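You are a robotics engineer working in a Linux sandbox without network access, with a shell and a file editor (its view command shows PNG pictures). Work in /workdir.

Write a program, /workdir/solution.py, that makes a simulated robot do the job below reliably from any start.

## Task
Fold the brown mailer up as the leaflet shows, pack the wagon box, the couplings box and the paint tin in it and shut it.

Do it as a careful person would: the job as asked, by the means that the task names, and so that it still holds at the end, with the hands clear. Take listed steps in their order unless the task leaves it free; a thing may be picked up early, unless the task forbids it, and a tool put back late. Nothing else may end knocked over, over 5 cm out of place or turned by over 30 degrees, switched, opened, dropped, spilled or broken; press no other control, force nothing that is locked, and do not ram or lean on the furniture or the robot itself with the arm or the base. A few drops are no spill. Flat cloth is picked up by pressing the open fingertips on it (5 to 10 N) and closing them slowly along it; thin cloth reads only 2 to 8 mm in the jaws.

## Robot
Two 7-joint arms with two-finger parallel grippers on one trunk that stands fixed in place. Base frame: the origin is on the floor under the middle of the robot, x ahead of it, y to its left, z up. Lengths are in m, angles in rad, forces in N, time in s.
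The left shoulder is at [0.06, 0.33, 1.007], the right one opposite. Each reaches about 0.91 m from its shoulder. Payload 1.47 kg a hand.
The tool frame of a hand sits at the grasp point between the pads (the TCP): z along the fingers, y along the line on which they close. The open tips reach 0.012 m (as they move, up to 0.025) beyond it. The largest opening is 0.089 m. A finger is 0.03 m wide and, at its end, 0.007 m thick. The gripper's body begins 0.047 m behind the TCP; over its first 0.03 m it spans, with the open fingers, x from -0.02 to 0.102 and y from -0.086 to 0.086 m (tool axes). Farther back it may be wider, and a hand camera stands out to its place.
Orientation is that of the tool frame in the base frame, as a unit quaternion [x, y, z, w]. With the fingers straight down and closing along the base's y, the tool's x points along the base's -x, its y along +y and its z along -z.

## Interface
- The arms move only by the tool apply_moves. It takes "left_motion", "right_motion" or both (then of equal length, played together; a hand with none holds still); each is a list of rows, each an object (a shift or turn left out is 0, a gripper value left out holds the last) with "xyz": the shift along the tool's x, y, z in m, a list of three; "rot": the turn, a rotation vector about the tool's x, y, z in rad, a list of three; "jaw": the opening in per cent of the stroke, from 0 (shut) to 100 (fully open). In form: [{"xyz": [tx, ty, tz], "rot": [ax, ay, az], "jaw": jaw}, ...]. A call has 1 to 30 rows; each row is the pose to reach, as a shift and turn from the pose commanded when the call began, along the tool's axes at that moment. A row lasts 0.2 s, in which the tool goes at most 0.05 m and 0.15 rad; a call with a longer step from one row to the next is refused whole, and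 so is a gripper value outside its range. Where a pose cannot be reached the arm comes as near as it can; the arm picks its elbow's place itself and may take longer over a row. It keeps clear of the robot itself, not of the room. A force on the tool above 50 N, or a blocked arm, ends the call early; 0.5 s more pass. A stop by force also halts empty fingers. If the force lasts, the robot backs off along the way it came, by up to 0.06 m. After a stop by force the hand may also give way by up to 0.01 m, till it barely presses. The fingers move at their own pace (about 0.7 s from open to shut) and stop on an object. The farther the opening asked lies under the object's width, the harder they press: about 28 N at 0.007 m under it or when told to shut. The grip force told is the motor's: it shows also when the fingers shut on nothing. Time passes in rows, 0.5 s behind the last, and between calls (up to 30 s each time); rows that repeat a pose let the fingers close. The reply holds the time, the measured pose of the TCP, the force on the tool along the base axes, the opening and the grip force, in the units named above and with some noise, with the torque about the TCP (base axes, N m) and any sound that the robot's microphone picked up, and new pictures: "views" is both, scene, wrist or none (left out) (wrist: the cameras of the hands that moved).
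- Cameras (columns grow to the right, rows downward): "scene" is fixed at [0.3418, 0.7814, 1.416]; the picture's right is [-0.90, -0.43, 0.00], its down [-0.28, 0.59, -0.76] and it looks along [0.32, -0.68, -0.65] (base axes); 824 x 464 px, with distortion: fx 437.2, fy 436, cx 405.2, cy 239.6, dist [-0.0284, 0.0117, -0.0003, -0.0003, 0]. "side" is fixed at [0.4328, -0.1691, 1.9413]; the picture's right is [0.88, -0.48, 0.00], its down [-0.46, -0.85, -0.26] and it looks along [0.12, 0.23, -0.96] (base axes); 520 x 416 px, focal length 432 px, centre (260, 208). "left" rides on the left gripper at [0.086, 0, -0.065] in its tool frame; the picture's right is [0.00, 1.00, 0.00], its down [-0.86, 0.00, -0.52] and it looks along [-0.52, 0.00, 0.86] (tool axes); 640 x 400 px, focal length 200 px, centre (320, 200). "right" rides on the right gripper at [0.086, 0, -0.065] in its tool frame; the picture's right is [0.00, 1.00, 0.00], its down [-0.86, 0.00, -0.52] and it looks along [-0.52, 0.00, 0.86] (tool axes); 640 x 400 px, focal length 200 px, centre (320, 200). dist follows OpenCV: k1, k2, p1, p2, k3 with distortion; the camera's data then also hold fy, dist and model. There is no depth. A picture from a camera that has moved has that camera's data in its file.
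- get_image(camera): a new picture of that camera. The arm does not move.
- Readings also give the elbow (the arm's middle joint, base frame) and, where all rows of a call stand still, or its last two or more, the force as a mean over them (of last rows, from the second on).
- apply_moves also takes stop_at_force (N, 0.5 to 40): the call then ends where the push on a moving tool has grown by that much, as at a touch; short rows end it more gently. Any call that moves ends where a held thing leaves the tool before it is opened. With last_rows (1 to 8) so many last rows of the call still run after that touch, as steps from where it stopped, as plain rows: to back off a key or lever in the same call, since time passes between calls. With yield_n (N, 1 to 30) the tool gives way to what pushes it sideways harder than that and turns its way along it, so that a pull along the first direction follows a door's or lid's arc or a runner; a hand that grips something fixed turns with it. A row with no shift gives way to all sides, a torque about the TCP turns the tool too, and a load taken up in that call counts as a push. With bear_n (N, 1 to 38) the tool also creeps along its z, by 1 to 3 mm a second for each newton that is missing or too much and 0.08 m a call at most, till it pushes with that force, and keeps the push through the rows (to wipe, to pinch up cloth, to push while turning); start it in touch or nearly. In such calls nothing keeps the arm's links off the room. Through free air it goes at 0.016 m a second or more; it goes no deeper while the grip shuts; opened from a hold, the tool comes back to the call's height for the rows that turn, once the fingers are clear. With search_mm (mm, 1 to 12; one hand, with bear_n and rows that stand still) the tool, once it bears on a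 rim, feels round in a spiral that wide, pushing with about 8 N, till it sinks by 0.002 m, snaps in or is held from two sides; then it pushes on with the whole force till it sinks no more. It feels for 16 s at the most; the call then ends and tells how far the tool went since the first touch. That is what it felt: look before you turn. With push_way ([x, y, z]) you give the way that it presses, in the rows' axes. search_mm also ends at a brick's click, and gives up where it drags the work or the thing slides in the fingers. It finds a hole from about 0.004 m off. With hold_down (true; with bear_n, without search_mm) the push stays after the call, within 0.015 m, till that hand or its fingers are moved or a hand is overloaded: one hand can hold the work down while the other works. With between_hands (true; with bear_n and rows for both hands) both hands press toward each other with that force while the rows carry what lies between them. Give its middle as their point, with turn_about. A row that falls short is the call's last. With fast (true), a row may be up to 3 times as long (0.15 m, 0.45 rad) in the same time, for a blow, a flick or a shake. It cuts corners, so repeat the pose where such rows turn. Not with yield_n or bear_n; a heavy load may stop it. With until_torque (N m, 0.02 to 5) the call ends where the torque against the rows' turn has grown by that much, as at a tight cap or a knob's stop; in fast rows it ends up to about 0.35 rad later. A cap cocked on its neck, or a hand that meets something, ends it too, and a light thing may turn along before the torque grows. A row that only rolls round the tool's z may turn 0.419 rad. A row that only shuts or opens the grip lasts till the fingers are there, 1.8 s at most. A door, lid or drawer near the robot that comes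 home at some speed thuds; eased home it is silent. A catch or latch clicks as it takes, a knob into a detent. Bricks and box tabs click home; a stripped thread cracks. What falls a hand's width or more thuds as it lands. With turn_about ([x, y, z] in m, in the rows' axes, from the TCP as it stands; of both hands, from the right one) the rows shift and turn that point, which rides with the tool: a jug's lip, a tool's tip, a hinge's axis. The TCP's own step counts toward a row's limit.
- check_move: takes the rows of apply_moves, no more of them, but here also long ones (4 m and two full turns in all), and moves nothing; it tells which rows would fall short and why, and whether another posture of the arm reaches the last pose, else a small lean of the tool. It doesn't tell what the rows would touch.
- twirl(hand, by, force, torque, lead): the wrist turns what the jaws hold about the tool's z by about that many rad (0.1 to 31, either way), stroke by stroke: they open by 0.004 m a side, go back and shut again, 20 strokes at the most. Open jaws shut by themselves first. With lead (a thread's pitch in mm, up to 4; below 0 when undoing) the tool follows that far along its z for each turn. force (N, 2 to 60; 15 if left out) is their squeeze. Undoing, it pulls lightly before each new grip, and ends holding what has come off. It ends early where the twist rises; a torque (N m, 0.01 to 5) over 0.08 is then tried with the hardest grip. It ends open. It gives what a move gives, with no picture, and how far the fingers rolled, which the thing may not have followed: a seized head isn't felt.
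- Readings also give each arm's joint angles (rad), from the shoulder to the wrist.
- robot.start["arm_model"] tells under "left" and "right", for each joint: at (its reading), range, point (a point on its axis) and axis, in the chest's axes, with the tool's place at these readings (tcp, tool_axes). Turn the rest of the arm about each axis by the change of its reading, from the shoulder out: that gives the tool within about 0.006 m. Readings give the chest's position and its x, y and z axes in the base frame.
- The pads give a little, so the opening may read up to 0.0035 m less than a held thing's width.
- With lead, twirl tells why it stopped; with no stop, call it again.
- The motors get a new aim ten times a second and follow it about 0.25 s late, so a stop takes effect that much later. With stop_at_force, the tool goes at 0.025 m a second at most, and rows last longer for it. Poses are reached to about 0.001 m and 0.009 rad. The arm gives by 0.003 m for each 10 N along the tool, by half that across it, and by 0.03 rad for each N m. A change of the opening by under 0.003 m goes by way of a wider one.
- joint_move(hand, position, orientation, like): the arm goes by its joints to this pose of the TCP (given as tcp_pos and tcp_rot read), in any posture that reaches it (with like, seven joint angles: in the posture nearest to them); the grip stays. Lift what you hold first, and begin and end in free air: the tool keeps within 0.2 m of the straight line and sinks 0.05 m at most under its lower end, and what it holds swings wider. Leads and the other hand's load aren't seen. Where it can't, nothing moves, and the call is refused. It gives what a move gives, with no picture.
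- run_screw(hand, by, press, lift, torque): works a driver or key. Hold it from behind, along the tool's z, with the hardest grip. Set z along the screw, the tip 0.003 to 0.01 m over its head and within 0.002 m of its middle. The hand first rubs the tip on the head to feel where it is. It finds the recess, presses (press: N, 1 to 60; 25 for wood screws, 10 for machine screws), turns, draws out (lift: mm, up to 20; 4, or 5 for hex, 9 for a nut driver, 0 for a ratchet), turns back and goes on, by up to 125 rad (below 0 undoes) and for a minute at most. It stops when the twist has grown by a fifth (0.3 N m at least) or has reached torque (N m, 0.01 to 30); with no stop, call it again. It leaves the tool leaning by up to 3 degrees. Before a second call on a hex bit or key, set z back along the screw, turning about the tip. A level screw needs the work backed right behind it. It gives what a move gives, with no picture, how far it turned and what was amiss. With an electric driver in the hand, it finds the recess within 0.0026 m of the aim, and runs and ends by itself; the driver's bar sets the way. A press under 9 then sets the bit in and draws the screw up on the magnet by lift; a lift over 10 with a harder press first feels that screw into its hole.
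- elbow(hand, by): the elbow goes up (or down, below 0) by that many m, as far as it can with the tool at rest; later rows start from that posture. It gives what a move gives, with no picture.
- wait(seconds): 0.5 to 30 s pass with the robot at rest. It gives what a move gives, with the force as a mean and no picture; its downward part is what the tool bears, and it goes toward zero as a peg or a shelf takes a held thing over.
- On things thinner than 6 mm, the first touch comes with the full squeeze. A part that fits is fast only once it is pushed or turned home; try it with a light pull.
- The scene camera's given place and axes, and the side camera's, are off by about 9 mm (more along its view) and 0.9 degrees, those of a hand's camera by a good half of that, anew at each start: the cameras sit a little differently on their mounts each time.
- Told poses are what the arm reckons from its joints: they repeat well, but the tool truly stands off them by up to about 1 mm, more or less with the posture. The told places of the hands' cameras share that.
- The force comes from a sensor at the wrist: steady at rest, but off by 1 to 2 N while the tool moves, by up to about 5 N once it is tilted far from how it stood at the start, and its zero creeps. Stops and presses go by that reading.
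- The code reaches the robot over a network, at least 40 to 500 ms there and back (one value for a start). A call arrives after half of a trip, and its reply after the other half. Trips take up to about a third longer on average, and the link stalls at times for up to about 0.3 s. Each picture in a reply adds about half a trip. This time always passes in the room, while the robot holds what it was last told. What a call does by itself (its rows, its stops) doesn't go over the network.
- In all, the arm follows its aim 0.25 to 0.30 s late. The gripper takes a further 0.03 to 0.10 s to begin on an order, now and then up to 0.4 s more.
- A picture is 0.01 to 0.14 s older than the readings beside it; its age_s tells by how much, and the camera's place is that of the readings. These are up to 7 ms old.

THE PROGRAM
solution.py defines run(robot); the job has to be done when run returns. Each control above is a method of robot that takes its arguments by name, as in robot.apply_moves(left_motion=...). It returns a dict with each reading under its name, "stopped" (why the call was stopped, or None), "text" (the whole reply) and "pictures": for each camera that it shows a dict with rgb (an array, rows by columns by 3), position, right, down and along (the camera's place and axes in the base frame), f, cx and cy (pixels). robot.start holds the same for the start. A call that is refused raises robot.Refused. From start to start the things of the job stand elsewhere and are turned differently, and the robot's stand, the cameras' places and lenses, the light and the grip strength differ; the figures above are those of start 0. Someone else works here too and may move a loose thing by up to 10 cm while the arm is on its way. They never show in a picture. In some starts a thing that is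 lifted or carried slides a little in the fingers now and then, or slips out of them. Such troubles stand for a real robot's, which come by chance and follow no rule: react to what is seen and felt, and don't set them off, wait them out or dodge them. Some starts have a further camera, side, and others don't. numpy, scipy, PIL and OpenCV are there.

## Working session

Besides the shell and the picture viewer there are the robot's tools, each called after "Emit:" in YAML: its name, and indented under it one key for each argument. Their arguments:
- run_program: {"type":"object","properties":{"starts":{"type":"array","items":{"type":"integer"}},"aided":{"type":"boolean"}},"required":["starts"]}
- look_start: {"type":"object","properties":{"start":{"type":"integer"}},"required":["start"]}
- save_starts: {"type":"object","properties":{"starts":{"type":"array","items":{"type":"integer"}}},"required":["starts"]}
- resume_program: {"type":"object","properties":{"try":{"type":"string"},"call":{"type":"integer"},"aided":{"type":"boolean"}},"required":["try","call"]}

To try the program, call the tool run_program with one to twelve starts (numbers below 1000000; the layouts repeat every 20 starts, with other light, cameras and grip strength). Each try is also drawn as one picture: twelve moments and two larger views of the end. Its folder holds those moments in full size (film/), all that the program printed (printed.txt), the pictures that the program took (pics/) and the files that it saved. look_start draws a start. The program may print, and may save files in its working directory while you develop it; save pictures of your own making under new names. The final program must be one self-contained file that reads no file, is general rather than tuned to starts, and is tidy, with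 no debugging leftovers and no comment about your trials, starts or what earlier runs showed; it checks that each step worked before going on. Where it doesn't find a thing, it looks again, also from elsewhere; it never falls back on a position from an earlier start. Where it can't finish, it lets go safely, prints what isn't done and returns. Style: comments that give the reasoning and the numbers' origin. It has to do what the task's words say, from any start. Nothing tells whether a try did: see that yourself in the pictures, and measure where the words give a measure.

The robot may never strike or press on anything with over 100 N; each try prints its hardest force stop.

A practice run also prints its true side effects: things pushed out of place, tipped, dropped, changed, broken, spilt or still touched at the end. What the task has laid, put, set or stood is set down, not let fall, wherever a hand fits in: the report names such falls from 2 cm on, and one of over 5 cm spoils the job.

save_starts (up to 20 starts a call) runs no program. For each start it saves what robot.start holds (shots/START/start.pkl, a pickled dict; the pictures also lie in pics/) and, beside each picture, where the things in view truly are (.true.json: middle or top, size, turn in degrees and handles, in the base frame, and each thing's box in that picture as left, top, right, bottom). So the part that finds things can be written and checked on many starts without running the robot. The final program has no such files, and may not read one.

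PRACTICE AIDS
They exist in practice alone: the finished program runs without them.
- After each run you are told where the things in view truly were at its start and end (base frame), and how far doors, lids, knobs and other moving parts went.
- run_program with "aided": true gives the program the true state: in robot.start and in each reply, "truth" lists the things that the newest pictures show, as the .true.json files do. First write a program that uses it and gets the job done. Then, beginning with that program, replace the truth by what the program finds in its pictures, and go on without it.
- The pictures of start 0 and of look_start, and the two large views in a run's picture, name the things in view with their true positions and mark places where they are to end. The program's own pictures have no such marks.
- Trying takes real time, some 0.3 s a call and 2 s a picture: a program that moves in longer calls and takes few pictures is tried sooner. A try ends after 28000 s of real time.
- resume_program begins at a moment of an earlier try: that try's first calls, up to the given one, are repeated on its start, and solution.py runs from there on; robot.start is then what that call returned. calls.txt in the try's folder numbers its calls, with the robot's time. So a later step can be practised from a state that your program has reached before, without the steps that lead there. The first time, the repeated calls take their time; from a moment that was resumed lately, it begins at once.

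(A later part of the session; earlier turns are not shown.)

Emit:
run_program:
  starts: [0,2,3,5,7,8,9,13,14,18]
  aided: true

```text
start 0: the program ran to its end; ended at 557 s after 248 calls; force stops 1, the hardest at 53 N; side effects: none; picture: runs/057_start0/film.png
truly, at the start (base frame, m): brown mailer middle [0.564, 0.236, 0.741], turned -76.0 degrees; wagon box middle [0.673, -0.213, 0.761], turned 163.0 degrees; brown mailer inside top [0.568, 0.237, 0.743], turned -76.0 degrees; couplings box middle [0.693, -0.135, 0.756], turned 151.0 degrees; paint tin middle [0.739, -0.072, 0.761], turned 158.0 degrees; brown mailer front wall middle [0.48, 0.216, 0.741], turned to 0.0 degrees (shut 90.0, open 0.0); brown mailer right front ear middle [0.508, 0.105, 0.741], turned to -0.0 degrees (shut 90.0, open 0.0); brown mailer left front ear middle [0.454, 0.328, 0.741], turned to -0.0 degrees (shut 90.0, open 0.0); brown mailer right outer wall middle [0.593, 0.116, 0.741], turned to -0.0 degrees (shut 90.0, open 0.0); brown mailer right wall top middle [0.601, 0.083, 0.741], turned to 0.0 degrees (shut 90.0, open 0.0); brown mailer left outer wall middle [0.535, 0.357, 0.741], turned to -0.0 degrees (shut 90.0, open 0.0); brown mailer right inner wall middle [0.609, 0.051, 0.741], turned to 0.0 degrees (shut 90.0, open 0.0); brown mailer left wall top middle [0.527, 0.39, 0.741], turned to 0.0 degrees (shut 90.0, open 0.0); brown mailer back wall middle [0.649, 0.257, 0.741], turned to -0.0 degrees (shut 90.0, open 0.0); brown mailer right back ear middle [0.675, 0.145, 0.741], turned to 0.0 degrees (shut 90.0, open 0.0); brown mailer left inner wall middle [0.519, 0.422, 0.741], turned to 0.0 degrees (shut 90.0, open 0.0)
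truly, at the end (base frame, m): brown mailer middle [0.46, 0.251, 0.741], turned -94.0 degrees; wagon box middle [0.673, -0.213, 0.761], turned 163.0 degrees; brown mailer inside top [0.464, 0.251, 0.743], turned -94.0 degrees; couplings box middle [0.693, -0.135, 0.756], turned 151.0 degrees; paint tin middle [0.739, -0.072, 0.761], turned 158.0 degrees; brown mailer right lid wing middle [0.575, 0.139, 0.835], turned to 0.0 degrees (shut 90.0, open 0.0); brown mailer left lid wing middle [0.589, 0.348, 0.835], turned to 0.0 degrees (shut 90.0, open 0.0); brown mailer right inner wall middle [0.453, 0.139, 0.8], turned to 64.1 degrees (shut 90.0, open 0.0); brown mailer tuck flap middle [0.635, 0.24, 0.895], turned to 17.3 degrees (shut 90.0, open 0.0); brown mailer right wall top middle [0.451, 0.112, 0.784], turned to 52.1 degrees (shut 90.0, open 0.0); brown mailer right back ear middle [0.5, 0.152, 0.778], turned to 75.3 degrees (shut 90.0, open 0.0); brown mailer lid middle [0.582, 0.244, 0.835], turned to -23.1 degrees (shut 90.0, open 0.0); brown mailer right front ear middle [0.408, 0.16, 0.778], turned to 78.1 degrees (shut 90.0, open 0.0); brown mailer left inner wall middle [0.472, 0.433, 0.78], turned to 4.7 degrees (shut 90.0, open 0.0); brown mailer right outer wall middle [0.453, 0.135, 0.761], turned to 39.8 degrees (shut 90.0, open 0.0); brown mailer left back ear middle [0.512, 0.343, 0.778], turned to 79.8 degrees (shut 90.0, open 0.0)
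truly, parts that move: brown mailer front wall turns from 90 (shut) to 0 (open) degrees: 0 at the start, -0.3 to 129.8 on the way, 66.5 at the end; brown mailer right front ear turns from 90 (shut) to 0 (open) degrees: -0 at the start, -0 to 148.6 on the way, 78.1 at the end; brown mailer left front ear turns from 90 (shut) to 0 (open) degrees: -0 at the start, -7.4 to 147 on the way, 79.3 at the end; brown mailer right outer wall turns from 90 (shut) to 0 (open) degrees: -0 at the start, -0.1 to 90.4 on the way, 39.8 at the end; brown mailer right wall top turns from 90 (shut) to 0 (open) degrees: 0 at the start, 0 to 95.6 on the way, 52.1 at the end; brown mailer left outer wall turns from 90 (shut) to 0 (open) degrees: -0 at the start, -0 to 52.8 on the way, 16.7 at the end; brown mailer right inner wall turns from 90 (shut) to 0 (open) degrees: 0 at the start, 0 to 110.3 on the way, 64.1 at the end; brown mailer left wall top turns from 90 (shut) to 0 (open) degrees: 0 at the start, -0.2 to 34.5 on the way, 14.8 at the end
Broke off: the right hand fell short
Broke off: the right hand fell short
Broke off: the left hand fell short
Stopped: the right hand fell short. Not done: lock the right side wall; lock the left side wall; pack the goods; crease the lid's flaps; put the wings in; shut the lid.

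start 2: the program ran to its end; ended at 610 s after 274 calls; force stops 0; side effects: none; picture: runs/057_start2/film.png
truly, at the start (base frame, m): brown mailer middle [0.345, 0.181, 0.741], turned -78.0 degrees; wagon box middle [0.347, -0.136, 0.761], turned 90.0 degrees; brown mailer inside top [0.349, 0.181, 0.743], turned -78.0 degrees; couplings box middle [0.427, -0.131, 0.756], turned 79.0 degrees; paint tin middle [0.501, -0.156, 0.761], turned 86.0 degrees; goods board middle [0.422, -0.141, 0.743], turned 86.0 degrees; brown mailer back wall middle [0.431, 0.199, 0.741], turned to -0.0 degrees (shut 90.0, open 0.0); brown mailer lid middle [0.514, 0.216, 0.741], turned to -0.0 degrees (shut 90.0, open 0.0); brown mailer left back ear middle [0.406, 0.311, 0.741], turned to 0.0 degrees (shut 90.0, open 0.0); brown mailer right inner wall middle [0.385, -0.006, 0.741], turned to 0.0 degrees (shut 90.0, open 0.0); brown mailer right back ear middle [0.453, 0.086, 0.741], turned to 0.0 degrees (shut 90.0, open 0.0); brown mailer left outer wall middle [0.32, 0.302, 0.741], turned to -0.0 degrees (shut 90.0, open 0.0); brown mailer left lid wing middle [0.493, 0.318, 0.741], turned to 0.0 degrees (shut 90.0, open 0.0); brown mailer right outer wall middle [0.371, 0.059, 0.741], turned to -0.0 degrees (shut 90.0, open 0.0); brown mailer right lid wing middle [0.536, 0.114, 0.741], turned to 0.0 degrees (shut 90.0, open 0.0); brown mailer front wall middle [0.26, 0.163, 0.741], turned to 0.0 degrees (shut 90.0, open 0.0)
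truly, at the end (base frame, m): brown mailer middle [0.433, 0.231, 0.741], turned -83.0 degrees; wagon box middle [0.347, -0.136, 0.761], turned 90.0 degrees; brown mailer inside top [0.437, 0.232, 0.743], turned -83.0 degrees; couplings box middle [0.427, -0.131, 0.756], turned 79.0 degrees; paint tin middle [0.501, -0.156, 0.761], turned 86.0 degrees; brown mailer tuck flap middle [0.554, 0.246, 0.924], turned to 17.1 degrees (shut 90.0, open 0.0); brown mailer left lid wing middle [0.51, 0.346, 0.851], turned to -0.1 degrees (shut 90.0, open 0.0); brown mailer right lid wing middle [0.533, 0.139, 0.852], turned to 5.9 degrees (shut 90.0, open 0.0); brown mailer right wall top middle [0.444, 0.142, 0.803], turned to 80.3 degrees (shut 90.0, open 0.0); brown mailer lid middle [0.522, 0.242, 0.85], turned to -22.3 degrees (shut 90.0, open 0.0); brown mailer left inner wall middle [0.42, 0.333, 0.808], turned to 64.6 degrees (shut 90.0, open 0.0); brown mailer left wall top middle [0.417, 0.361, 0.793], turned to 40.7 degrees (shut 90.0, open 0.0); brown mailer right outer wall middle [0.444, 0.139, 0.772], turned to 89.5 degrees (shut 90.0, open 0.0); brown mailer right inner wall middle [0.443, 0.146, 0.774], turned to 98.9 degrees (shut 90.0, open 0.0); brown mailer right back ear middle [0.478, 0.146, 0.773], turned to 89.4 degrees (shut 90.0, open 0.0); brown mailer right front ear middle [0.409, 0.138, 0.773], turned to 89.4 degrees (shut 90.0, open 0.0)
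truly, parts that move: brown mailer back wall turns from 90 (shut) to 0 (open) degrees: -0 at the start, -0 to 131.4 on the way, 83.3 at the end; brown mailer lid turns from 90 (shut) to 0 (open) degrees: -0 at the start, -52.5 to 28.1 on the way, -22.3 at the end; brown mailer left back ear turns from 90 (shut) to 0 (open) degrees: 0 at the start, 0 to 148 on the way, 86.1 at the end; brown mailer right inner wall turns from 90 (shut) to 0 (open) degrees: 0 at the start, 0 to 109.7 on the way, 98.9 at the end; brown mailer right back ear turns from 90 (shut) to 0 (open) degrees: 0 at the start, 0 to 138.8 on the way, 89.4 at the end; brown mailer left outer wall turns from 90 (shut) to 0 (open) degrees: -0 at the start, -0 to 91.3 on the way, 55.2 at the end; brown mailer left lid wing turns from 90 (shut) to 0 (open) degrees: 0 at the start, -0.1 to 0.3 on the way, -0.1 at the end; brown mailer right outer wall turns from 90 (shut) to 0 (open) degrees: -0 at the start, -0.1 to 90.3 on the way, 89.5 at the end
Broke off: the right hand fell short
Broke off: the left hand fell short
Broke off: the left hand fell short
Stopped: four attempts failed. Not done: lock the left side wall; pack the goods; crease the lid's flaps; put the wings in; shut the lid.

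start 3: the program ran to its end; ended at 483 s after 227 calls; force stops 2, the hardest at 50 N; side effects: none; picture: runs/057_start3/film.png
truly, at the start (base frame, m): brown mailer middle [0.311, 0.021, 0.741], turned -79.0 degrees; wagon box middle [0.459, -0.351, 0.761], turned 178.0 degrees; brown mailer inside top [0.315, 0.022, 0.743], turned -79.0 degrees; couplings box middle [0.458, -0.271, 0.756], turned 167.0 degrees; paint tin middle [0.486, -0.198, 0.761], turned 174.0 degrees; brown mailer back wall middle [0.397, 0.038, 0.741], turned to -0.0 degrees (shut 90.0, open 0.0); goods board middle [0.467, -0.277, 0.743], turned 174.0 degrees; brown mailer lid middle [0.481, 0.054, 0.741], turned to -0.0 degrees (shut 90.0, open 0.0); brown mailer right back ear middle [0.418, -0.075, 0.741], turned to 0.0 degrees (shut 90.0, open 0.0); brown mailer left back ear middle [0.373, 0.15, 0.741], turned to 0.0 degrees (shut 90.0, open 0.0); brown mailer right lid wing middle [0.501, -0.048, 0.741], turned to 0.0 degrees (shut 90.0, open 0.0); brown mailer right outer wall middle [0.335, -0.101, 0.741], turned to -0.0 degrees (shut 90.0, open 0.0); brown mailer left lid wing middle [0.461, 0.157, 0.741], turned to 0.0 degrees (shut 90.0, open 0.0); brown mailer left outer wall middle [0.288, 0.143, 0.741], turned to -0.0 degrees (shut 90.0, open 0.0); brown mailer front wall middle [0.226, 0.005, 0.741], turned to 0.0 degrees (shut 90.0, open 0.0); brown mailer right wall top middle [0.342, -0.134, 0.741], turned to 0.0 degrees (shut 90.0, open 0.0)
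truly, at the end (base frame, m): brown mailer middle [0.431, 0.13, 0.741], turned -90.0 degrees; wagon box middle [0.413, 0.152, 0.758], turned -90.0 degrees; brown mailer inside top [0.435, 0.13, 0.743], turned -90.0 degrees; couplings box middle [0.458, -0.271, 0.756], turned 167.0 degrees; paint tin middle [0.486, -0.198, 0.761], turned 174.0 degrees; brown mailer left lid wing middle [0.52, 0.234, 0.851], turned to 0.1 degrees (shut 90.0, open 0.0); brown mailer right lid wing middle [0.519, 0.025, 0.851], turned to 1.2 degrees (shut 90.0, open 0.0); brown mailer left wall top middle [0.431, 0.22, 0.803], turned to 81.4 degrees (shut 90.0, open 0.0); brown mailer tuck flap middle [0.551, 0.13, 0.925], turned to 16.9 degrees (shut 90.0, open 0.0); brown mailer right wall top middle [0.431, 0.04, 0.803], turned to 80.6 degrees (shut 90.0, open 0.0); brown mailer left outer wall middle [0.431, 0.224, 0.772], turned to 89.5 degrees (shut 90.0, open 0.0); brown mailer left front ear middle [0.397, 0.22, 0.773], turned to 89.4 degrees (shut 90.0, open 0.0); brown mailer left inner wall middle [0.431, 0.216, 0.774], turned to 97.9 degrees (shut 90.0, open 0.0); brown mailer left back ear middle [0.466, 0.22, 0.773], turned to 89.5 degrees (shut 90.0, open 0.0); brown mailer right front ear middle [0.396, 0.04, 0.773], turned to 89.4 degrees (shut 90.0, open 0.0); brown mailer lid middle [0.52, 0.13, 0.851], turned to -23.1 degrees (shut 90.0, open 0.0)
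truly, parts that move: brown mailer back wall turns from 90 (shut) to 0 (open) degrees: -0 at the start, -0.1 to 133.5 on the way, 84.7 at the end; brown mailer lid turns from 90 (shut) to 0 (open) degrees: -0 at the start, -52.5 to 24.5 on the way, -23.1 at the end; brown mailer right back ear turns from 90 (shut) to 0 (open) degrees: 0 at the start, 0 to 147.3 on the way, 89.5 at the end; brown mailer left back ear turns from 90 (shut) to 0 (open) degrees: 0 at the start, 0 to 147.6 on the way, 89.5 at the end; brown mailer right lid wing turns from 90 (shut) to 0 (open) degrees: 0 at the start, 0 to 1.3 on the way, 1.2 at the end; brown mailer right outer wall turns from 90 (shut) to 0 (open) degrees: -0 at the start, -0.1 to 90.4 on the way, 89.6 at the end; brown mailer left lid wing turns from 90 (shut) to 0 (open) degrees: 0 at the start, 0 to 0.2 on the way, 0.1 at the end; brown mailer left outer wall turns from 90 (shut) to 0 (open) degrees: -0 at the start, -0 to 90.4 on the way, 89.5 at the end
Stopped: the wagon box is not to be seen. Not done: pack the goods; crease the lid's flaps; put the wings in; shut the lid.

start 5: the program ran to its end; ended at 666 s after 271 calls; force stops 7, the hardest at 71 N; side effects: none; picture: runs/057_start5/film.png
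truly, at the start (base frame, m): brown mailer middle [0.348, 0.133, 0.741], turned -110.0 degrees; wagon box middle [0.413, -0.11, 0.761], turned -2.0 degrees; brown mailer inside top [0.352, 0.132, 0.743], turned -110.0 degrees; couplings box middle [0.415, -0.191, 0.756], turned -13.0 degrees; paint tin middle [0.388, -0.263, 0.761], turned -6.0 degrees; brown mailer back wall middle [0.43, 0.104, 0.741], turned to -0.0 degrees (shut 90.0, open 0.0); brown mailer left back ear middle [0.467, 0.212, 0.741], turned to 0.0 degrees (shut 90.0, open 0.0); brown mailer lid middle [0.51, 0.075, 0.741], turned to -0.0 degrees (shut 90.0, open 0.0); brown mailer left lid wing middle [0.546, 0.173, 0.741], turned to 0.0 degrees (shut 90.0, open 0.0); brown mailer left outer wall middle [0.39, 0.25, 0.741], turned to -0.0 degrees (shut 90.0, open 0.0); brown mailer left wall top middle [0.401, 0.282, 0.741], turned to 0.0 degrees (shut 90.0, open 0.0); brown mailer right back ear middle [0.39, -0.004, 0.741], turned to 0.0 degrees (shut 90.0, open 0.0); goods board middle [0.405, -0.185, 0.743], turned -6.0 degrees; brown mailer left inner wall middle [0.412, 0.313, 0.741], turned to 0.0 degrees (shut 90.0, open 0.0); brown mailer front wall middle [0.266, 0.162, 0.741], turned to 0.0 degrees (shut 90.0, open 0.0); brown mailer right lid wing middle [0.475, -0.024, 0.741], turned to 0.0 degrees (shut 90.0, open 0.0)
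truly, at the end (base frame, m): brown mailer middle [0.427, 0.25, 0.741], turned -88.0 degrees; wagon box middle [0.43, -0.126, 0.761], turned -7.0 degrees; brown mailer inside top [0.431, 0.25, 0.743], turned -88.0 degrees; couplings box middle [0.427, -0.192, 0.756], turned -18.0 degrees; paint tin middle [0.393, -0.262, 0.761], turned -11.0 degrees; brown mailer tuck flap middle [0.553, 0.255, 0.923], turned to 17.7 degrees (shut 90.0, open 0.0); brown mailer left lid wing middle [0.515, 0.358, 0.85], turned to -0.0 degrees (shut 90.0, open 0.0); brown mailer right lid wing middle [0.524, 0.149, 0.85], turned to 0.1 degrees (shut 90.0, open 0.0); brown mailer lid middle [0.519, 0.254, 0.849], turned to -23.9 degrees (shut 90.0, open 0.0); brown mailer left inner wall middle [0.423, 0.35, 0.805], turned to 64.8 degrees (shut 90.0, open 0.0); brown mailer right wall top middle [0.431, 0.16, 0.803], turned to 80.5 degrees (shut 90.0, open 0.0); brown mailer left wall top middle [0.422, 0.38, 0.793], turned to 47.2 degrees (shut 90.0, open 0.0); brown mailer left back ear middle [0.459, 0.345, 0.773], turned to 81.6 degrees (shut 90.0, open 0.0); brown mailer right back ear middle [0.466, 0.161, 0.773], turned to 89.4 degrees (shut 90.0, open 0.0); brown mailer right outer wall middle [0.431, 0.156, 0.772], turned to 89.5 degrees (shut 90.0, open 0.0); brown mailer right inner wall middle [0.431, 0.163, 0.774], turned to 98.7 degrees (shut 90.0, open 0.0)
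truly, parts that move: brown mailer back wall turns from 90 (shut) to 0 (open) degrees: -0 at the start, -0 to 132.5 on the way, 83.3 at the end; brown mailer left back ear turns from 90 (shut) to 0 (open) degrees: 0 at the start, 0 to 147.2 on the way, 81.6 at the end; brown mailer lid turns from 90 (shut) to 0 (open) degrees: -0 at the start, -54.4 to 24.5 on the way, -23.9 at the end; brown mailer left lid wing turns from 90 (shut) to 0 (open) degrees: 0 at the start, 0 to 0.1 on the way, -0 at the end; brown mailer left outer wall turns from 90 (shut) to 0 (open) degrees: -0 at the start, -0 to 91.4 on the way, 89 at the end; brown mailer left wall top turns from 90 (shut) to 0 (open) degrees: 0 at the start, 0 to 83.9 on the way, 47.2 at the end; brown mailer right back ear turns from 90 (shut) to 0 (open) degrees: 0 at the start, 0 to 147.4 on the way, 89.4 at the end; brown mailer left inner wall turns from 90 (shut) to 0 (open) degrees: 0 at the start, 0 to 110.2 on the way, 64.8 at the end
Broke off: stopped in row 4 (right hand): the force on the tool passed its limit at 50 N (the readings are from after the stop); the commanded pose is now the measured one
Broke off: the right hand fell short
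Broke off: stopped in row 3 (left hand): the force on the tool passed its limit at 71 N (the readings are from after the stop); the commanded pose is now the measured one
Broke off: stopped in row 3 (left hand): the force on the tool passed its limit at 68 N (the readings are from after the stop); the commanded pose is now the measured one
Broke off: the left hand fell short
Stopped: four attempts failed. Not done: lock the left side wall; pack the goods; crease the lid's flaps; put the wings in; shut the lid.

start 7: the program ran to its end; ended at 671 s after 265 calls; force stops 7, the hardest at 62 N; side effects: none; picture: runs/057_start7/film.png
truly, at the start (base frame, m): brown mailer middle [0.361, 0.179, 0.741], turned -74.0 degrees; wagon box middle [0.565, -0.185, 0.761], turned 157.0 degrees; brown mailer inside top [0.365, 0.18, 0.743], turned -74.0 degrees; couplings box middle [0.592, -0.109, 0.756], turned 146.0 degrees; paint tin middle [0.643, -0.051, 0.761], turned 153.0 degrees; brown mailer back wall middle [0.445, 0.203, 0.741], turned to -0.0 degrees (shut 90.0, open 0.0); brown mailer left back ear middle [0.412, 0.313, 0.741], turned to 0.0 degrees (shut 90.0, open 0.0); brown mailer lid middle [0.527, 0.226, 0.741], turned to -0.0 degrees (shut 90.0, open 0.0); brown mailer left outer wall middle [0.327, 0.298, 0.741], turned to -0.0 degrees (shut 90.0, open 0.0); brown mailer right back ear middle [0.475, 0.092, 0.741], turned to 0.0 degrees (shut 90.0, open 0.0); brown mailer right inner wall middle [0.413, -0.005, 0.741], turned to 0.0 degrees (shut 90.0, open 0.0); brown mailer front wall middle [0.278, 0.155, 0.741], turned to 0.0 degrees (shut 90.0, open 0.0); brown mailer left lid wing middle [0.499, 0.327, 0.741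], turned to 0.0 degrees (shut 90.0, open 0.0); brown mailer right outer wall middle [0.395, 0.059, 0.741], turned to -0.0 degrees (shut 90.0, open 0.0); goods board middle [0.599, -0.118, 0.743], turned 153.0 degrees; brown mailer left wall top middle [0.318, 0.331, 0.741], turned to 0.0 degrees (shut 90.0, open 0.0)
truly, at the end (base frame, m): brown mailer middle [0.434, 0.224, 0.741], turned -90.0 degrees; wagon box middle [0.565, -0.185, 0.761], turned 157.0 degrees; brown mailer inside top [0.438, 0.224, 0.743], turned -90.0 degrees; couplings box middle [0.592, -0.109, 0.756], turned 146.0 degrees; paint tin middle [0.643, -0.051, 0.761], turned 153.0 degrees; brown mailer tuck flap middle [0.556, 0.225, 0.925], turned to 17.0 degrees (shut 90.0, open 0.0); brown mailer left lid wing middle [0.524, 0.329, 0.851], turned to 0.2 degrees (shut 90.0, open 0.0); brown mailer right lid wing middle [0.525, 0.12, 0.851], turned to 0.2 degrees (shut 90.0, open 0.0); brown mailer lid middle [0.525, 0.225, 0.85], turned to -22.0 degrees (shut 90.0, open 0.0); brown mailer left inner wall middle [0.434, 0.325, 0.805], turned to 64.9 degrees (shut 90.0, open 0.0); brown mailer right wall top middle [0.435, 0.134, 0.803], turned to 79.5 degrees (shut 90.0, open 0.0); brown mailer left wall top middle [0.434, 0.355, 0.793], turned to 46.7 degrees (shut 90.0, open 0.0); brown mailer left back ear middle [0.469, 0.318, 0.773], turned to 81.5 degrees (shut 90.0, open 0.0); brown mailer right back ear middle [0.47, 0.134, 0.773], turned to 89.4 degrees (shut 90.0, open 0.0); brown mailer right inner wall middle [0.435, 0.138, 0.774], turned to 99.7 degrees (shut 90.0, open 0.0); brown mailer right outer wall middle [0.435, 0.131, 0.772], turned to 89.6 degrees (shut 90.0, open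 0.0)
truly, parts that move: brown mailer back wall turns from 90 (shut) to 0 (open) degrees: -0 at the start, -0.1 to 131.4 on the way, 83.2 at the end; brown mailer left back ear turns from 90 (shut) to 0 (open) degrees: 0 at the start, 0 to 144.1 on the way, 81.5 at the end; brown mailer lid turns from 90 (shut) to 0 (open) degrees: -0 at the start, -51.1 to 28.4 on the way, -22 at the end; brown mailer left outer wall turns from 90 (shut) to 0 (open) degrees: -0 at the start, -0 to 91.3 on the way, 90.6 at the end; brown mailer right back ear turns from 90 (shut) to 0 (open) degrees: 0 at the start, 0 to 147.3 on the way, 89.4 at the end; brown mailer right inner wall turns from 90 (shut) to 0 (open) degrees: 0 at the start, 0 to 109.9 on the way, 99.7 at the end; brown mailer front wall turns from 90 (shut) to 0 (open) degrees: 0 at the start, 0 to 130.5 on the way, 83.1 at the end; brown mailer left lid wing turns from 90 (shut) to 0 (open) degrees: 0 at the start, 0 to 0.3 on the way, 0.2 at the end
Broke off: stopped in row 3 (left hand): the force on the tool passed its limit at 55 N (the readings are from after the stop); the commanded pose is now the measured one
Broke off: stopped in row 3 (left hand): the force on the tool passed its limit at 62 N (the readings are from after the stop); the commanded pose is now the measured one
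Broke off: stopped in row 3 (left hand): the force on the tool passed its limit at 58 N (the readings are from after the stop); the commanded pose is now the measured one
Stopped: four attempts failed. Not done: lock the left side wall; pack the goods; crease the lid's flaps; put the wings in; shut the lid.

start 8: the program ran to its end; ended at 476 s after 225 calls; force stops 3, the hardest at 50 N; side effects: none; picture: runs/057_start8/film.png
truly, at the start (base frame, m): brown mailer middle [0.356, 0.154, 0.741], turned -118.0 degrees; wagon box middle [0.468, -0.232, 0.761], turned -124.0 degrees; brown mailer inside top [0.359, 0.152, 0.743], turned -118.0 degrees; couplings box middle [0.398, -0.191, 0.756], turned -135.0 degrees; paint tin middle [0.351, -0.129, 0.761], turned -128.0 degrees; brown mailer back wall middle [0.433, 0.113, 0.741], turned to -0.0 degrees (shut 90.0, open 0.0); brown mailer lid middle [0.509, 0.074, 0.741], turned to -0.0 degrees (shut 90.0, open 0.0); brown mailer left back ear middle [0.485, 0.216, 0.741], turned to 0.0 degrees (shut 90.0, open 0.0); goods board middle [0.408, -0.186, 0.743], turned -128.0 degrees; brown mailer left lid wing middle [0.557, 0.166, 0.741], turned to 0.0 degrees (shut 90.0, open 0.0); brown mailer left outer wall middle [0.413, 0.264, 0.741], turned to -0.0 degrees (shut 90.0, open 0.0); brown mailer right back ear middle [0.378, 0.012, 0.741], turned to 0.0 degrees (shut 90.0, open 0.0); brown mailer right lid wing middle [0.461, -0.019, 0.741], turned to 0.0 degrees (shut 90.0, open 0.0); brown mailer left wall top middle [0.429, 0.294, 0.741], turned to 0.0 degrees (shut 90.0, open 0.0); brown mailer tuck flap middle [0.581, 0.036, 0.741], turned to -0.0 degrees (shut 90.0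, open 0.0); brown mailer right outer wall middle [0.298, 0.044, 0.741], turned to -0.0 degrees (shut 90.0, open 0.0)
truly, at the end (base frame, m): brown mailer middle [0.432, 0.128, 0.741], turned -90.0 degrees; wagon box middle [0.414, 0.149, 0.758], turned -89.0 degrees; brown mailer inside top [0.436, 0.128, 0.743], turned -90.0 degrees; couplings box middle [0.398, -0.191, 0.756], turned -135.0 degrees; paint tin middle [0.351, -0.129, 0.761], turned -128.0 degrees; brown mailer left lid wing middle [0.523, 0.233, 0.85], turned to 0.0 degrees (shut 90.0, open 0.0); brown mailer left wall top middle [0.431, 0.218, 0.803], turned to 81.8 degrees (shut 90.0, open 0.0); brown mailer right lid wing middle [0.524, 0.024, 0.85], turned to 0.0 degrees (shut 90.0, open 0.0); brown mailer right wall top middle [0.433, 0.038, 0.803], turned to 79.9 degrees (shut 90.0, open 0.0); brown mailer tuck flap middle [0.557, 0.129, 0.923], turned to 17.7 degrees (shut 90.0, open 0.0); brown mailer left outer wall middle [0.431, 0.222, 0.772], turned to 89.5 degrees (shut 90.0, open 0.0); brown mailer left front ear middle [0.396, 0.218, 0.773], turned to 89.4 degrees (shut 90.0, open 0.0); brown mailer left inner wall middle [0.431, 0.214, 0.773], turned to 97.5 degrees (shut 90.0, open 0.0); brown mailer left back ear middle [0.466, 0.218, 0.773], turned to 89.4 degrees (shut 90.0, open 0.0); brown mailer right front ear middle [0.398, 0.038, 0.773], turned to 89.4 degrees (shut 90.0, open 0.0); brown mailer right outer wall middle [0.433, 0.035, 0.772], turned to 89.6 degrees (shut 90.0, open 0.0)
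truly, parts that move: brown mailer back wall turns from 90 (shut) to 0 (open) degrees: -0 at the start, -0 to 132.7 on the way, 83.4 at the end; brown mailer lid turns from 90 (shut) to 0 (open) degrees: -0 at the start, -52.8 to 23.7 on the way, -23.5 at the end; brown mailer left back ear turns from 90 (shut) to 0 (open) degrees: 0 at the start, 0 to 146.7 on the way, 89.4 at the end; brown mailer left lid wing turns from 90 (shut) to 0 (open) degrees: 0 at the start, 0 to 0.1 on the way, 0 at the end; brown mailer left outer wall turns from 90 (shut) to 0 (open) degrees: -0 at the start, -0 to 90.3 on the way, 89.5 at the end; brown mailer right back ear turns from 90 (shut) to 0 (open) degrees: 0 at the start, 0 to 145.9 on the way, 89.4 at the end; brown mailer right lid wing turns from 90 (shut) to 0 (open) degrees: 0 at the start, 0 to 0 on the way, 0 at the end; brown mailer left wall top turns from 90 (shut) to 0 (open) degrees: 0 at the start, 0 to 83.8 on the way, 81.8 at the end
Stopped: the wagon box is not to be seen. Not done: pack the goods; crease the lid's flaps; put the wings in; shut the lid.

start 9: the program ran to its end; ended at 296 s after 136 calls; force stops 0; side effects: none; picture: runs/057_start9/film.png
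truly, at the start (base frame, m): brown mailer middle [0.689, 0.263, 0.741], turned 122.0 degrees; wagon box middle [0.609, -0.276, 0.761], turned -175.0 degrees; brown mailer inside top [0.686, 0.26, 0.743], turned 122.0 degrees; couplings box middle [0.598, -0.196, 0.756], turned 174.0 degrees; paint tin middle [0.617, -0.121, 0.761], turned -179.0 degrees; brown mailer right lid wing middle [0.487, 0.259, 0.741], turned to 0.0 degrees (shut 90.0, open 0.0); brown mailer tuck flap middle [0.474, 0.127, 0.741], turned to -0.0 degrees (shut 90.0, open 0.0); brown mailer lid middle [0.543, 0.171, 0.741], turned to -0.0 degrees (shut 90.0, open 0.0); goods board middle [0.608, -0.201, 0.743], turned -179.0 degrees; brown mailer right back ear middle [0.555, 0.314, 0.741], turned to 0.0 degrees (shut 90.0, open 0.0); brown mailer back wall middle [0.615, 0.216, 0.741], turned to -0.0 degrees (shut 90.0, open 0.0); brown mailer left lid wing middle [0.598, 0.082, 0.741], turned to 0.0 degrees (shut 90.0, open 0.0); brown mailer right outer wall middle [0.623, 0.368, 0.741], turned to -0.0 degrees (shut 90.0, open 0.0); brown mailer right wall top middle [0.605, 0.396, 0.741], turned to 0.0 degrees (shut 90.0, open 0.0); brown mailer left back ear middle [0.678, 0.12, 0.741], turned to 0.0 degrees (shut 90.0, open 0.0); brown mailer right inner wall middle [0.587, 0.424, 0.741], turned to 0.0 degrees (shut 90.0, open 0.0)
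truly, at the end (base frame, m): brown mailer middle [0.273, -0.219, 0.094], turned 16.0 degrees; wagon box middle [0.609, -0.276, 0.761], turned -175.0 degrees; brown mailer inside top [0.274, -0.223, 0.095], turned 16.0 degrees; couplings box middle [0.598, -0.196, 0.756], turned 174.0 degrees; paint tin middle [0.617, -0.121, 0.761], turned -179.0 degrees; goods board middle [0.608, -0.201, 0.743], turned -179.0 degrees
truly, parts that move: brown mailer right lid wing turns from 90 (shut) to 0 (open) degrees: 0 at the start, -1.3 to 1.5 on the way, -0.6 at the end; brown mailer tuck flap turns from 90 (shut) to 0 (open) degrees: -0 at the start, -0.1 to 7.8 on the way, 1.4 at the end; brown mailer lid turns from 90 (shut) to 0 (open) degrees: -0 at the start, -0 to 27.1 on the way, 15.2 at the end; brown mailer right back ear turns from 90 (shut) to 0 (open) degrees: 0 at the start, 0 to 2.9 on the way, 2.9 at the end; brown mailer back wall turns from 90 (shut) to 0 (open) degrees: -0 at the start, -0.4 to 132.6 on the way, 58.7 at the end; brown mailer left lid wing turns from 90 (shut) to 0 (open) degrees: 0 at the start, -0.7 to 8 on the way, 7.9 at the end; brown mailer right outer wall turns from 90 (shut) to 0 (open) degrees: -0 at the start, -0.1 to 0.6 on the way, 0 at the end; brown mailer right wall top turns from 90 (shut) to 0 (open) degrees: 0 at the start, -0.1 to 1.4 on the way, 1 at the end
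Stopped: the mailer is not to be seen. Not done: fold the right ears in; fold the left ears in; bend the lid back; lock the right side wall; lock the left side wall; pack the goods; crease the lid's flaps; put the wings in; shut the lid.

start 13: the program ran to its end; ended at 461 s after 199 calls; force stops 1, the hardest at 50 N; side effects: none; picture: runs/057_start13/film.png
truly, at the start (base frame, m): brown mailer middle [0.341, 0.262, 0.741], turned -64.0 degrees; wagon box middle [0.448, -0.068, 0.761], turned -14.0 degrees; brown mailer inside top [0.345, 0.264, 0.743], turned -64.0 degrees; couplings box middle [0.433, -0.147, 0.756], turned -25.0 degrees; paint tin middle [0.39, -0.212, 0.761], turned -18.0 degrees; brown mailer back wall middle [0.42, 0.3, 0.741], turned to -0.0 degrees (shut 90.0, open 0.0); brown mailer lid middle [0.497, 0.337, 0.741], turned to -0.0 degrees (shut 90.0, open 0.0); brown mailer right back ear middle [0.468, 0.196, 0.741], turned to 0.0 degrees (shut 90.0, open 0.0); brown mailer right lid wing middle [0.542, 0.243, 0.741], turned to 0.0 degrees (shut 90.0, open 0.0); brown mailer right outer wall middle [0.395, 0.151, 0.741], turned to -0.0 degrees (shut 90.0, open 0.0); brown mailer left back ear middle [0.369, 0.403, 0.741], turned to 0.0 degrees (shut 90.0, open 0.0); brown mailer left lid wing middle [0.452, 0.431, 0.741], turned to 0.0 degrees (shut 90.0, open 0.0); brown mailer tuck flap middle [0.571, 0.372, 0.741], turned to -0.0 degrees (shut 90.0, open 0.0); goods board middle [0.425, -0.139, 0.743], turned -18.0 degrees; brown mailer right wall top middle [0.409, 0.12, 0.741], turned to 0.0 degrees (shut 90.0, open 0.0); brown mailer left outer wall middle [0.288, 0.374, 0.741], turned to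 -0.0 degrees (shut 90.0, open 0.0)
truly, at the end (base frame, m): brown mailer middle [0.423, 0.228, 0.741], turned -77.0 degrees; wagon box middle [0.449, -0.07, 0.761], turned -14.0 degrees; brown mailer inside top [0.427, 0.229, 0.743], turned -77.0 degrees; couplings box middle [0.433, -0.149, 0.756], turned -25.0 degrees; paint tin middle [0.391, -0.214, 0.761], turned -18.0 degrees; brown mailer tuck flap middle [0.572, 0.263, 0.914], turned to 1.0 degrees (shut 90.0, open 0.0); brown mailer left lid wing middle [0.513, 0.356, 0.841], turned to 1.3 degrees (shut 90.0, open 0.0); brown mailer right lid wing middle [0.561, 0.153, 0.841], turned to 0.2 degrees (shut 90.0, open 0.0); brown mailer lid middle [0.537, 0.254, 0.84], turned to 8.5 degrees (shut 90.0, open 0.0); brown mailer right back ear middle [0.496, 0.149, 0.78], turned to 81.7 degrees (shut 90.0, open 0.0); brown mailer right front ear middle [0.399, 0.125, 0.778], turned to 79.7 degrees (shut 90.0, open 0.0); brown mailer left back ear middle [0.466, 0.356, 0.767], turned to 7.5 degrees (shut 90.0, open 0.0); brown mailer left inner wall middle [0.385, 0.393, 0.779], turned to 44.1 degrees (shut 90.0, open 0.0); brown mailer right outer wall middle [0.451, 0.107, 0.742], turned to 0.1 degrees (shut 90.0, open 0.0); brown mailer right wall top middle [0.459, 0.074, 0.742], turned to 0.3 degrees (shut 90.0, open 0.0); brown mailer left front ear middle [0.355, 0.31, 0.778], turned to 76.6 degrees (shut 90.0, open 0.0)
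truly, parts that move: brown mailer back wall turns from 90 (shut) to 0 (open) degrees: -0 at the start, -0.1 to 133.7 on the way, 54.7 at the end; brown mailer lid turns from 90 (shut) to 0 (open) degrees: -0 at the start, -0 to 24.3 on the way, 8.5 at the end; brown mailer right back ear turns from 90 (shut) to 0 (open) degrees: 0 at the start, 0 to 146.3 on the way, 81.7 at the end; brown mailer right lid wing turns from 90 (shut) to 0 (open) degrees: 0 at the start, 0 to 0.3 on the way, 0.2 at the end; brown mailer right outer wall turns from 90 (shut) to 0 (open) degrees: -0 at the start, -0.1 to 0.3 on the way, 0.1 at the end; brown mailer left back ear turns from 90 (shut) to 0 (open) degrees: 0 at the start, -6.5 to 7.9 on the way, 7.5 at the end; brown mailer left lid wing turns from 90 (shut) to 0 (open) degrees: 0 at the start, -0.7 to 2.2 on the way, 1.3 at the end; brown mailer tuck flap turns from 90 (shut) to 0 (open) degrees: -0 at the start, -0 to 7.1 on the way, 1 at the end
Broke off: the left hand fell short
Stopped: four attempts failed. Not done: fold the left ears in; bend the lid back; lock the right side wall; lock the left side wall; pack the goods; crease the lid's flaps; put the wings in; shut the lid.

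start 14: the program ran to its end; ended at 570 s after 248 calls; force stops 4, the hardest at 58 N; side effects: none; picture: runs/057_start14/film.png
truly, at the start (base frame, m): brown mailer middle [0.345, 0.206, 0.741], turned -93.0 degrees; wagon box middle [0.627, -0.017, 0.761], turned 22.0 degrees; brown mailer inside top [0.349, 0.206, 0.743], turned -93.0 degrees; couplings box middle [0.662, -0.09, 0.756], turned 11.0 degrees; paint tin middle [0.666, -0.167, 0.761], turned 18.0 degrees; brown mailer back wall middle [0.432, 0.201, 0.741], turned to -0.0 degrees (shut 90.0, open 0.0); goods board middle [0.651, -0.088, 0.743], turned 18.0 degrees; brown mailer left back ear middle [0.437, 0.316, 0.741], turned to 0.0 degrees (shut 90.0, open 0.0); brown mailer right inner wall middle [0.334, 0.015, 0.741], turned to 0.0 degrees (shut 90.0, open 0.0); brown mailer lid middle [0.517, 0.196, 0.741], turned to -0.0 degrees (shut 90.0, open 0.0); brown mailer left outer wall middle [0.352, 0.33, 0.741], turned to -0.0 degrees (shut 90.0, open 0.0); brown mailer right back ear middle [0.424, 0.086, 0.741], turned to 0.0 degrees (shut 90.0, open 0.0); brown mailer left lid wing middle [0.524, 0.3, 0.741], turned to 0.0 degrees (shut 90.0, open 0.0); brown mailer front wall middle [0.258, 0.211, 0.741], turned to -0.0 degrees (shut 90.0, open 0.0); brown mailer left wall top middle [0.354, 0.364, 0.741], turned to 0.0 degrees (shut 90.0, open 0.0); brown mailer right outer wall middle [0.338, 0.082, 0.741], turned to -0.0 degrees (shut 90.0, open 0.0)
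truly, at the end (base frame, m): brown mailer middle [0.418, 0.25, 0.741], turned -89.0 degrees; wagon box middle [0.627, -0.017, 0.761], turned 22.0 degrees; brown mailer inside top [0.422, 0.25, 0.743], turned -89.0 degrees; couplings box middle [0.662, -0.09, 0.756], turned 11.0 degrees; paint tin middle [0.666, -0.167, 0.761], turned 18.0 degrees; brown mailer tuck flap middle [0.541, 0.252, 0.924], turned to 17.0 degrees (shut 90.0, open 0.0); brown mailer right lid wing middle [0.51, 0.147, 0.851], turned to 0.1 degrees (shut 90.0, open 0.0); brown mailer left lid wing middle [0.508, 0.356, 0.851], turned to 0.2 degrees (shut 90.0, open 0.0); brown mailer right wall top middle [0.419, 0.16, 0.803], turned to 80.0 degrees (shut 90.0, open 0.0); brown mailer lid middle [0.509, 0.251, 0.85], turned to -22.7 degrees (shut 90.0, open 0.0); brown mailer left inner wall middle [0.417, 0.351, 0.804], turned to 64.6 degrees (shut 90.0, open 0.0); brown mailer left wall top middle [0.417, 0.38, 0.793], turned to 48.5 degrees (shut 90.0, open 0.0); brown mailer right back ear middle [0.454, 0.161, 0.773], turned to 89.4 degrees (shut 90.0, open 0.0); brown mailer right outer wall middle [0.419, 0.157, 0.772], turned to 89.6 degrees (shut 90.0, open 0.0); brown mailer right inner wall middle [0.419, 0.164, 0.774], turned to 99.2 degrees (shut 90.0, open 0.0); brown mailer right front ear middle [0.384, 0.16, 0.773], turned to 89.4 degrees (shut 90.0, open 0.0)
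truly, parts that move: brown mailer back wall turns from 90 (shut) to 0 (open) degrees: -0 at the start, -0 to 133.3 on the way, 83.3 at the end; brown mailer left back ear turns from 90 (shut) to 0 (open) degrees: 0 at the start, 0 to 147.8 on the way, 92.1 at the end; brown mailer right inner wall turns from 90 (shut) to 0 (open) degrees: 0 at the start, 0 to 109.7 on the way, 99.2 at the end; brown mailer lid turns from 90 (shut) to 0 (open) degrees: -0 at the start, -52.9 to 24.3 on the way, -22.7 at the end; brown mailer left outer wall turns from 90 (shut) to 0 (open) degrees: -0 at the start, -0 to 91.4 on the way, 90.6 at the end; brown mailer right back ear turns from 90 (shut) to 0 (open) degrees: 0 at the start, 0 to 146.2 on the way, 89.4 at the end; brown mailer left lid wing turns from 90 (shut) to 0 (open) degrees: 0 at the start, 0 to 0.2 on the way, 0.2 at the end; brown mailer front wall turns from 90 (shut) to 0 (open) degrees: -0 at the start, -0 to 132.1 on the way, 83.2 at the end
Broke off: stopped in row 3 (left hand): the force on the tool passed its limit at 57 N (the readings are from after the stop); the commanded pose is now the measured one
Broke off: stopped in row 3 (left hand): the force on the tool passed its limit at 58 N (the readings are from after the stop); the commanded pose is now the measured one
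Broke off: the left hand fell short
Stopped: four attempts failed. Not done: lock the left side wall; pack the goods; crease the lid's flaps; put the wings in; shut the lid.

start 18: the program ran to its end; ended at 594 s after 289 calls; force stops 0; side effects: none; picture: runs/057_start18/film.png
truly, at the start (base frame, m): brown mailer middle [0.548, 0.24, 0.741], turned -66.0 degrees; wagon box middle [0.561, -0.235, 0.761], turned 109.0 degrees; brown mailer inside top [0.552, 0.242, 0.743], turned -66.0 degrees; couplings box middle [0.636, -0.205, 0.756], turned 98.0 degrees; paint tin middle [0.713, -0.205, 0.761], turned 105.0 degrees; brown mailer front wall middle [0.469, 0.204, 0.741], turned to 0.0 degrees (shut 90.0, open 0.0); brown mailer left front ear middle [0.423, 0.309, 0.741], turned to -0.0 degrees (shut 90.0, open 0.0); brown mailer right front ear middle [0.518, 0.1, 0.741], turned to -0.0 degrees (shut 90.0, open 0.0); brown mailer left outer wall middle [0.497, 0.353, 0.741], turned to -0.0 degrees (shut 90.0, open 0.0); brown mailer right outer wall middle [0.6, 0.127, 0.741], turned to -0.0 degrees (shut 90.0, open 0.0); goods board middle [0.633, -0.216, 0.743], turned 105.0 degrees; brown mailer left wall top middle [0.483, 0.384, 0.741], turned to 0.0 degrees (shut 90.0, open 0.0); brown mailer back wall middle [0.628, 0.276, 0.741], turned to -0.0 degrees (shut 90.0, open 0.0); brown mailer right wall top middle [0.614, 0.096, 0.741], turned to 0.0 degrees (shut 90.0, open 0.0); brown mailer left inner wall middle [0.469, 0.414, 0.741], turned to 0.0 degrees (shut 90.0, open 0.0); brown mailer right inner wall middle [0.627, 0.066, 0.741], turned to 0.0 degrees (shut 90.0, open 0.0)
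truly, at the end (base frame, m): brown mailer middle [0.443, 0.216, 0.741], turned -87.0 degrees; wagon box middle [0.561, -0.235, 0.761], turned 109.0 degrees; brown mailer inside top [0.447, 0.217, 0.743], turned -87.0 degrees; couplings box middle [0.636, -0.205, 0.756], turned 98.0 degrees; paint tin middle [0.713, -0.205, 0.761], turned 105.0 degrees; brown mailer tuck flap middle [0.569, 0.222, 0.923], turned to 17.3 degrees (shut 90.0, open 0.0); brown mailer left lid wing middle [0.531, 0.325, 0.85], turned to 0.1 degrees (shut 90.0, open 0.0); brown mailer right lid wing middle [0.54, 0.116, 0.85], turned to 0.0 degrees (shut 90.0, open 0.0); brown mailer lid middle [0.535, 0.221, 0.849], turned to -23.6 degrees (shut 90.0, open 0.0); brown mailer right wall top middle [0.447, 0.126, 0.803], turned to 77.6 degrees (shut 90.0, open 0.0); brown mailer left wall top middle [0.439, 0.307, 0.803], turned to 77.9 degrees (shut 90.0, open 0.0); brown mailer right inner wall middle [0.447, 0.13, 0.774], turned to 101.6 degrees (shut 90.0, open 0.0); brown mailer right outer wall middle [0.447, 0.123, 0.772], turned to 89.6 degrees (shut 90.0, open 0.0); brown mailer right back ear middle [0.483, 0.128, 0.773], turned to 89.5 degrees (shut 90.0, open 0.0); brown mailer left back ear middle [0.475, 0.308, 0.773], turned to 89.5 degrees (shut 90.0, open 0.0); brown mailer right front ear middle [0.412, 0.125, 0.773], turned to 89.5 degrees (shut 90.0, open 0.0)
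truly, parts that move: brown mailer front wall turns from 90 (shut) to 0 (open) degrees: 0 at the start, -0.1 to 131.4 on the way, 83 at the end; brown mailer left front ear turns from 90 (shut) to 0 (open) degrees: -0 at the start, -0 to 151.2 on the way, 89.5 at the end; brown mailer right front ear turns from 90 (shut) to 0 (open) degrees: -0 at the start, -0 to 149 on the way, 89.5 at the end; brown mailer left outer wall turns from 90 (shut) to 0 (open) degrees: -0 at the start, -0 to 90.3 on the way, 89.6 at the end; brown mailer right outer wall turns from 90 (shut) to 0 (open) degrees: -0 at the start, -0.1 to 90.4 on the way, 89.6 at the end; brown mailer left wall top turns from 90 (shut) to 0 (open) degrees: 0 at the start, -0.2 to 81.2 on the way, 77.9 at the end; brown mailer back wall turns from 90 (shut) to 0 (open) degrees: -0 at the start, -0 to 130.5 on the way, 83.1 at the end; brown mailer right wall top turns from 90 (shut) to 0 (open) degrees: 0 at the start, 0 to 99.2 on the way, 77.6 at the end
Stopped: four attempts failed. Not done: lock the left side wall; pack the goods; crease the lid's flaps; put the wings in; shut the lid.
```

```bash
cd /workdir; for s in 7; do ./lg 057 start$s | grep -E "^(STEP|LOOK|TROUBLE|RESUME|SHORT|share|heights|edge|work|slide|clicks)" | cut -c1-200 | sed -E 's/\(array.*//' | head -52; done
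```

```text
STEP lay the blank out call=0 t=0
LOOK v4 t=16 (358,178,740.0,-74) err[-2.9 -0.7 0.6]
LOOK v4 t=16 (359,179,740.7,-73) err
edge 236.160540945187 flat at 384.29660799388955 186.57796479633373
slide 1 -25.283784060477558 [20.2 26.8 0] 
LOOK v7 t=38 (372,182,740.7,-83) err[-1.3 1.1 0.9]
heights [np.float64(-0.61703964364483), np.float64(-0.5170396436448073)] 740.6583997786427
LOOK v7 t=46 (372,182,740.1,-83) err
LOOK v15 t=72 (372,182,740.1,-83) err[-1.5 0.8 1]
LOOK v15 t=72 (372,183,740.1,-84) err
work at (440, 220)
STEP raise the back wall call=36 t=72
share 0.9263157894736842
LOOK v17 t=122 (370,183,740.1,-83) err[-0.9 1.7 0] back=70 lid=85 tuck=80
STEP raise the front wall call=54 t=122
share 0.8288770053475936
LOOK v19 t=142 (428,220,740.1,-90) err[-1.7 2 0.2] back=64 lid=84 tuck=78
RESUME stopped in row 2 (left hand): the force on the tool passed its limit a 0
share 0.926509186351706
LOOK v21 t=187 (429,222,740.1,-89) err[-2.4 2.5 0.2] front=-3 back=65 lid=80 tuck=77
share 0.9206349206349206
LOOK v23 t=230 (428,221,740.1,-88) err[-2.7 2.4 -0.2] front=67 back=66 lid=79 tuck=77
STEP fold the right ears in call=102 t=230
share 0.951530612244898
LOOK v25 t=278 (429,222,740.1,-88) err[-1.4 1.8 0] front=64 back=66 lid=77 tuck=76 rfe=83 rbe=86
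STEP fold the left ears in call=119 t=278
share 0.9221967963386728
LOOK v27 t=342 (429,220,740.1,-88) err[-1.1 1.4 -0.1] front=64 back=68 lid=78 tuck=77 lfe=82 lbe=81 lo=21 lt=21 rfe=83 rbe=86
STEP bend the lid back call=141 t=342
share 0.8132387706855791
LOOK v29 t=385 (431,223,740.1,-90) err[-2 2.9 0] front=62 back=68 lid=42 tuck=66 lfe=82 lbe=81 lo=21 lt=21 rfe=83 rbe=86
STEP lock the right side wall call=157 t=385
clicks 0
share 0.8801020408163265
LOOK v31 t=462 (430,223,740.1,-90) err[0 1.6 0.4] front=83 back=84 lid=61 tuck=77 lfe=82 lbe=81 lo=21 lt=21 rfe=90 rbe=90 ro=88 rt=85 ri=95
STEP lock the left side wall call=189 t=462
RESUME stopped in row 8 (left hand): the held thing left the tool; the comman 0
RESUME stopped in row 7 (left hand): the held thing left the tool; the comman 0
clicks 0
share 0.9122807017543859
LOOK v33 t=524 (430,225,740.1,-89) err[0.2 1.8 -0.1] front=83 back=85 lid=61 tuck=77 lfe=82 lbe=81 lo=51 lt=53 li=50 rfe=90 rbe=90 ro=88 rt=85 ri=95
RESUME stopped in row 7 (left hand): the force on the tool passed its limit a 0
RESUME stopped in row 3 (left hand): the force on the tool passed its limit a 0
TROUBLE stopped in row 3 (left hand): the force on the tool passed its limit at 55 N (the readings are from after the stop)
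share 0.9025974025974026
LOOK v35 t=567 (435,215,740.1,-90) err[0 1.6 0.1] front=83 back=84 lid=61 tuck=78 lfe=82 lbe=81 lo=89 lt=46 li=50 rfe=90 rbe=90 ro=88 rt=85 ri=95
RESUME stopped in row 7 (left hand): the force on the tool passed its limit a 0
RESUME stopped in row 3 (left hand): the force on the tool passed its limit a 0
TROUBLE stopped in row 3 (left hand): the force on the tool passed its limit at 62 N (the readings are from after the stop)
share 0.8869778869778869
LOOK v37 t=618 (435,222,740.1,-90) err[0.2 1.8 0.2] front=83 back=84 lid=62 tuck=78 lfe=82 lbe=81 lo=52 lt=53 li=50 rfe=90 rbe=90 ro=88 rt=85 ri=95
RESUME stopped in row 7 (left hand): the force on the tool passed its limit a 0
```

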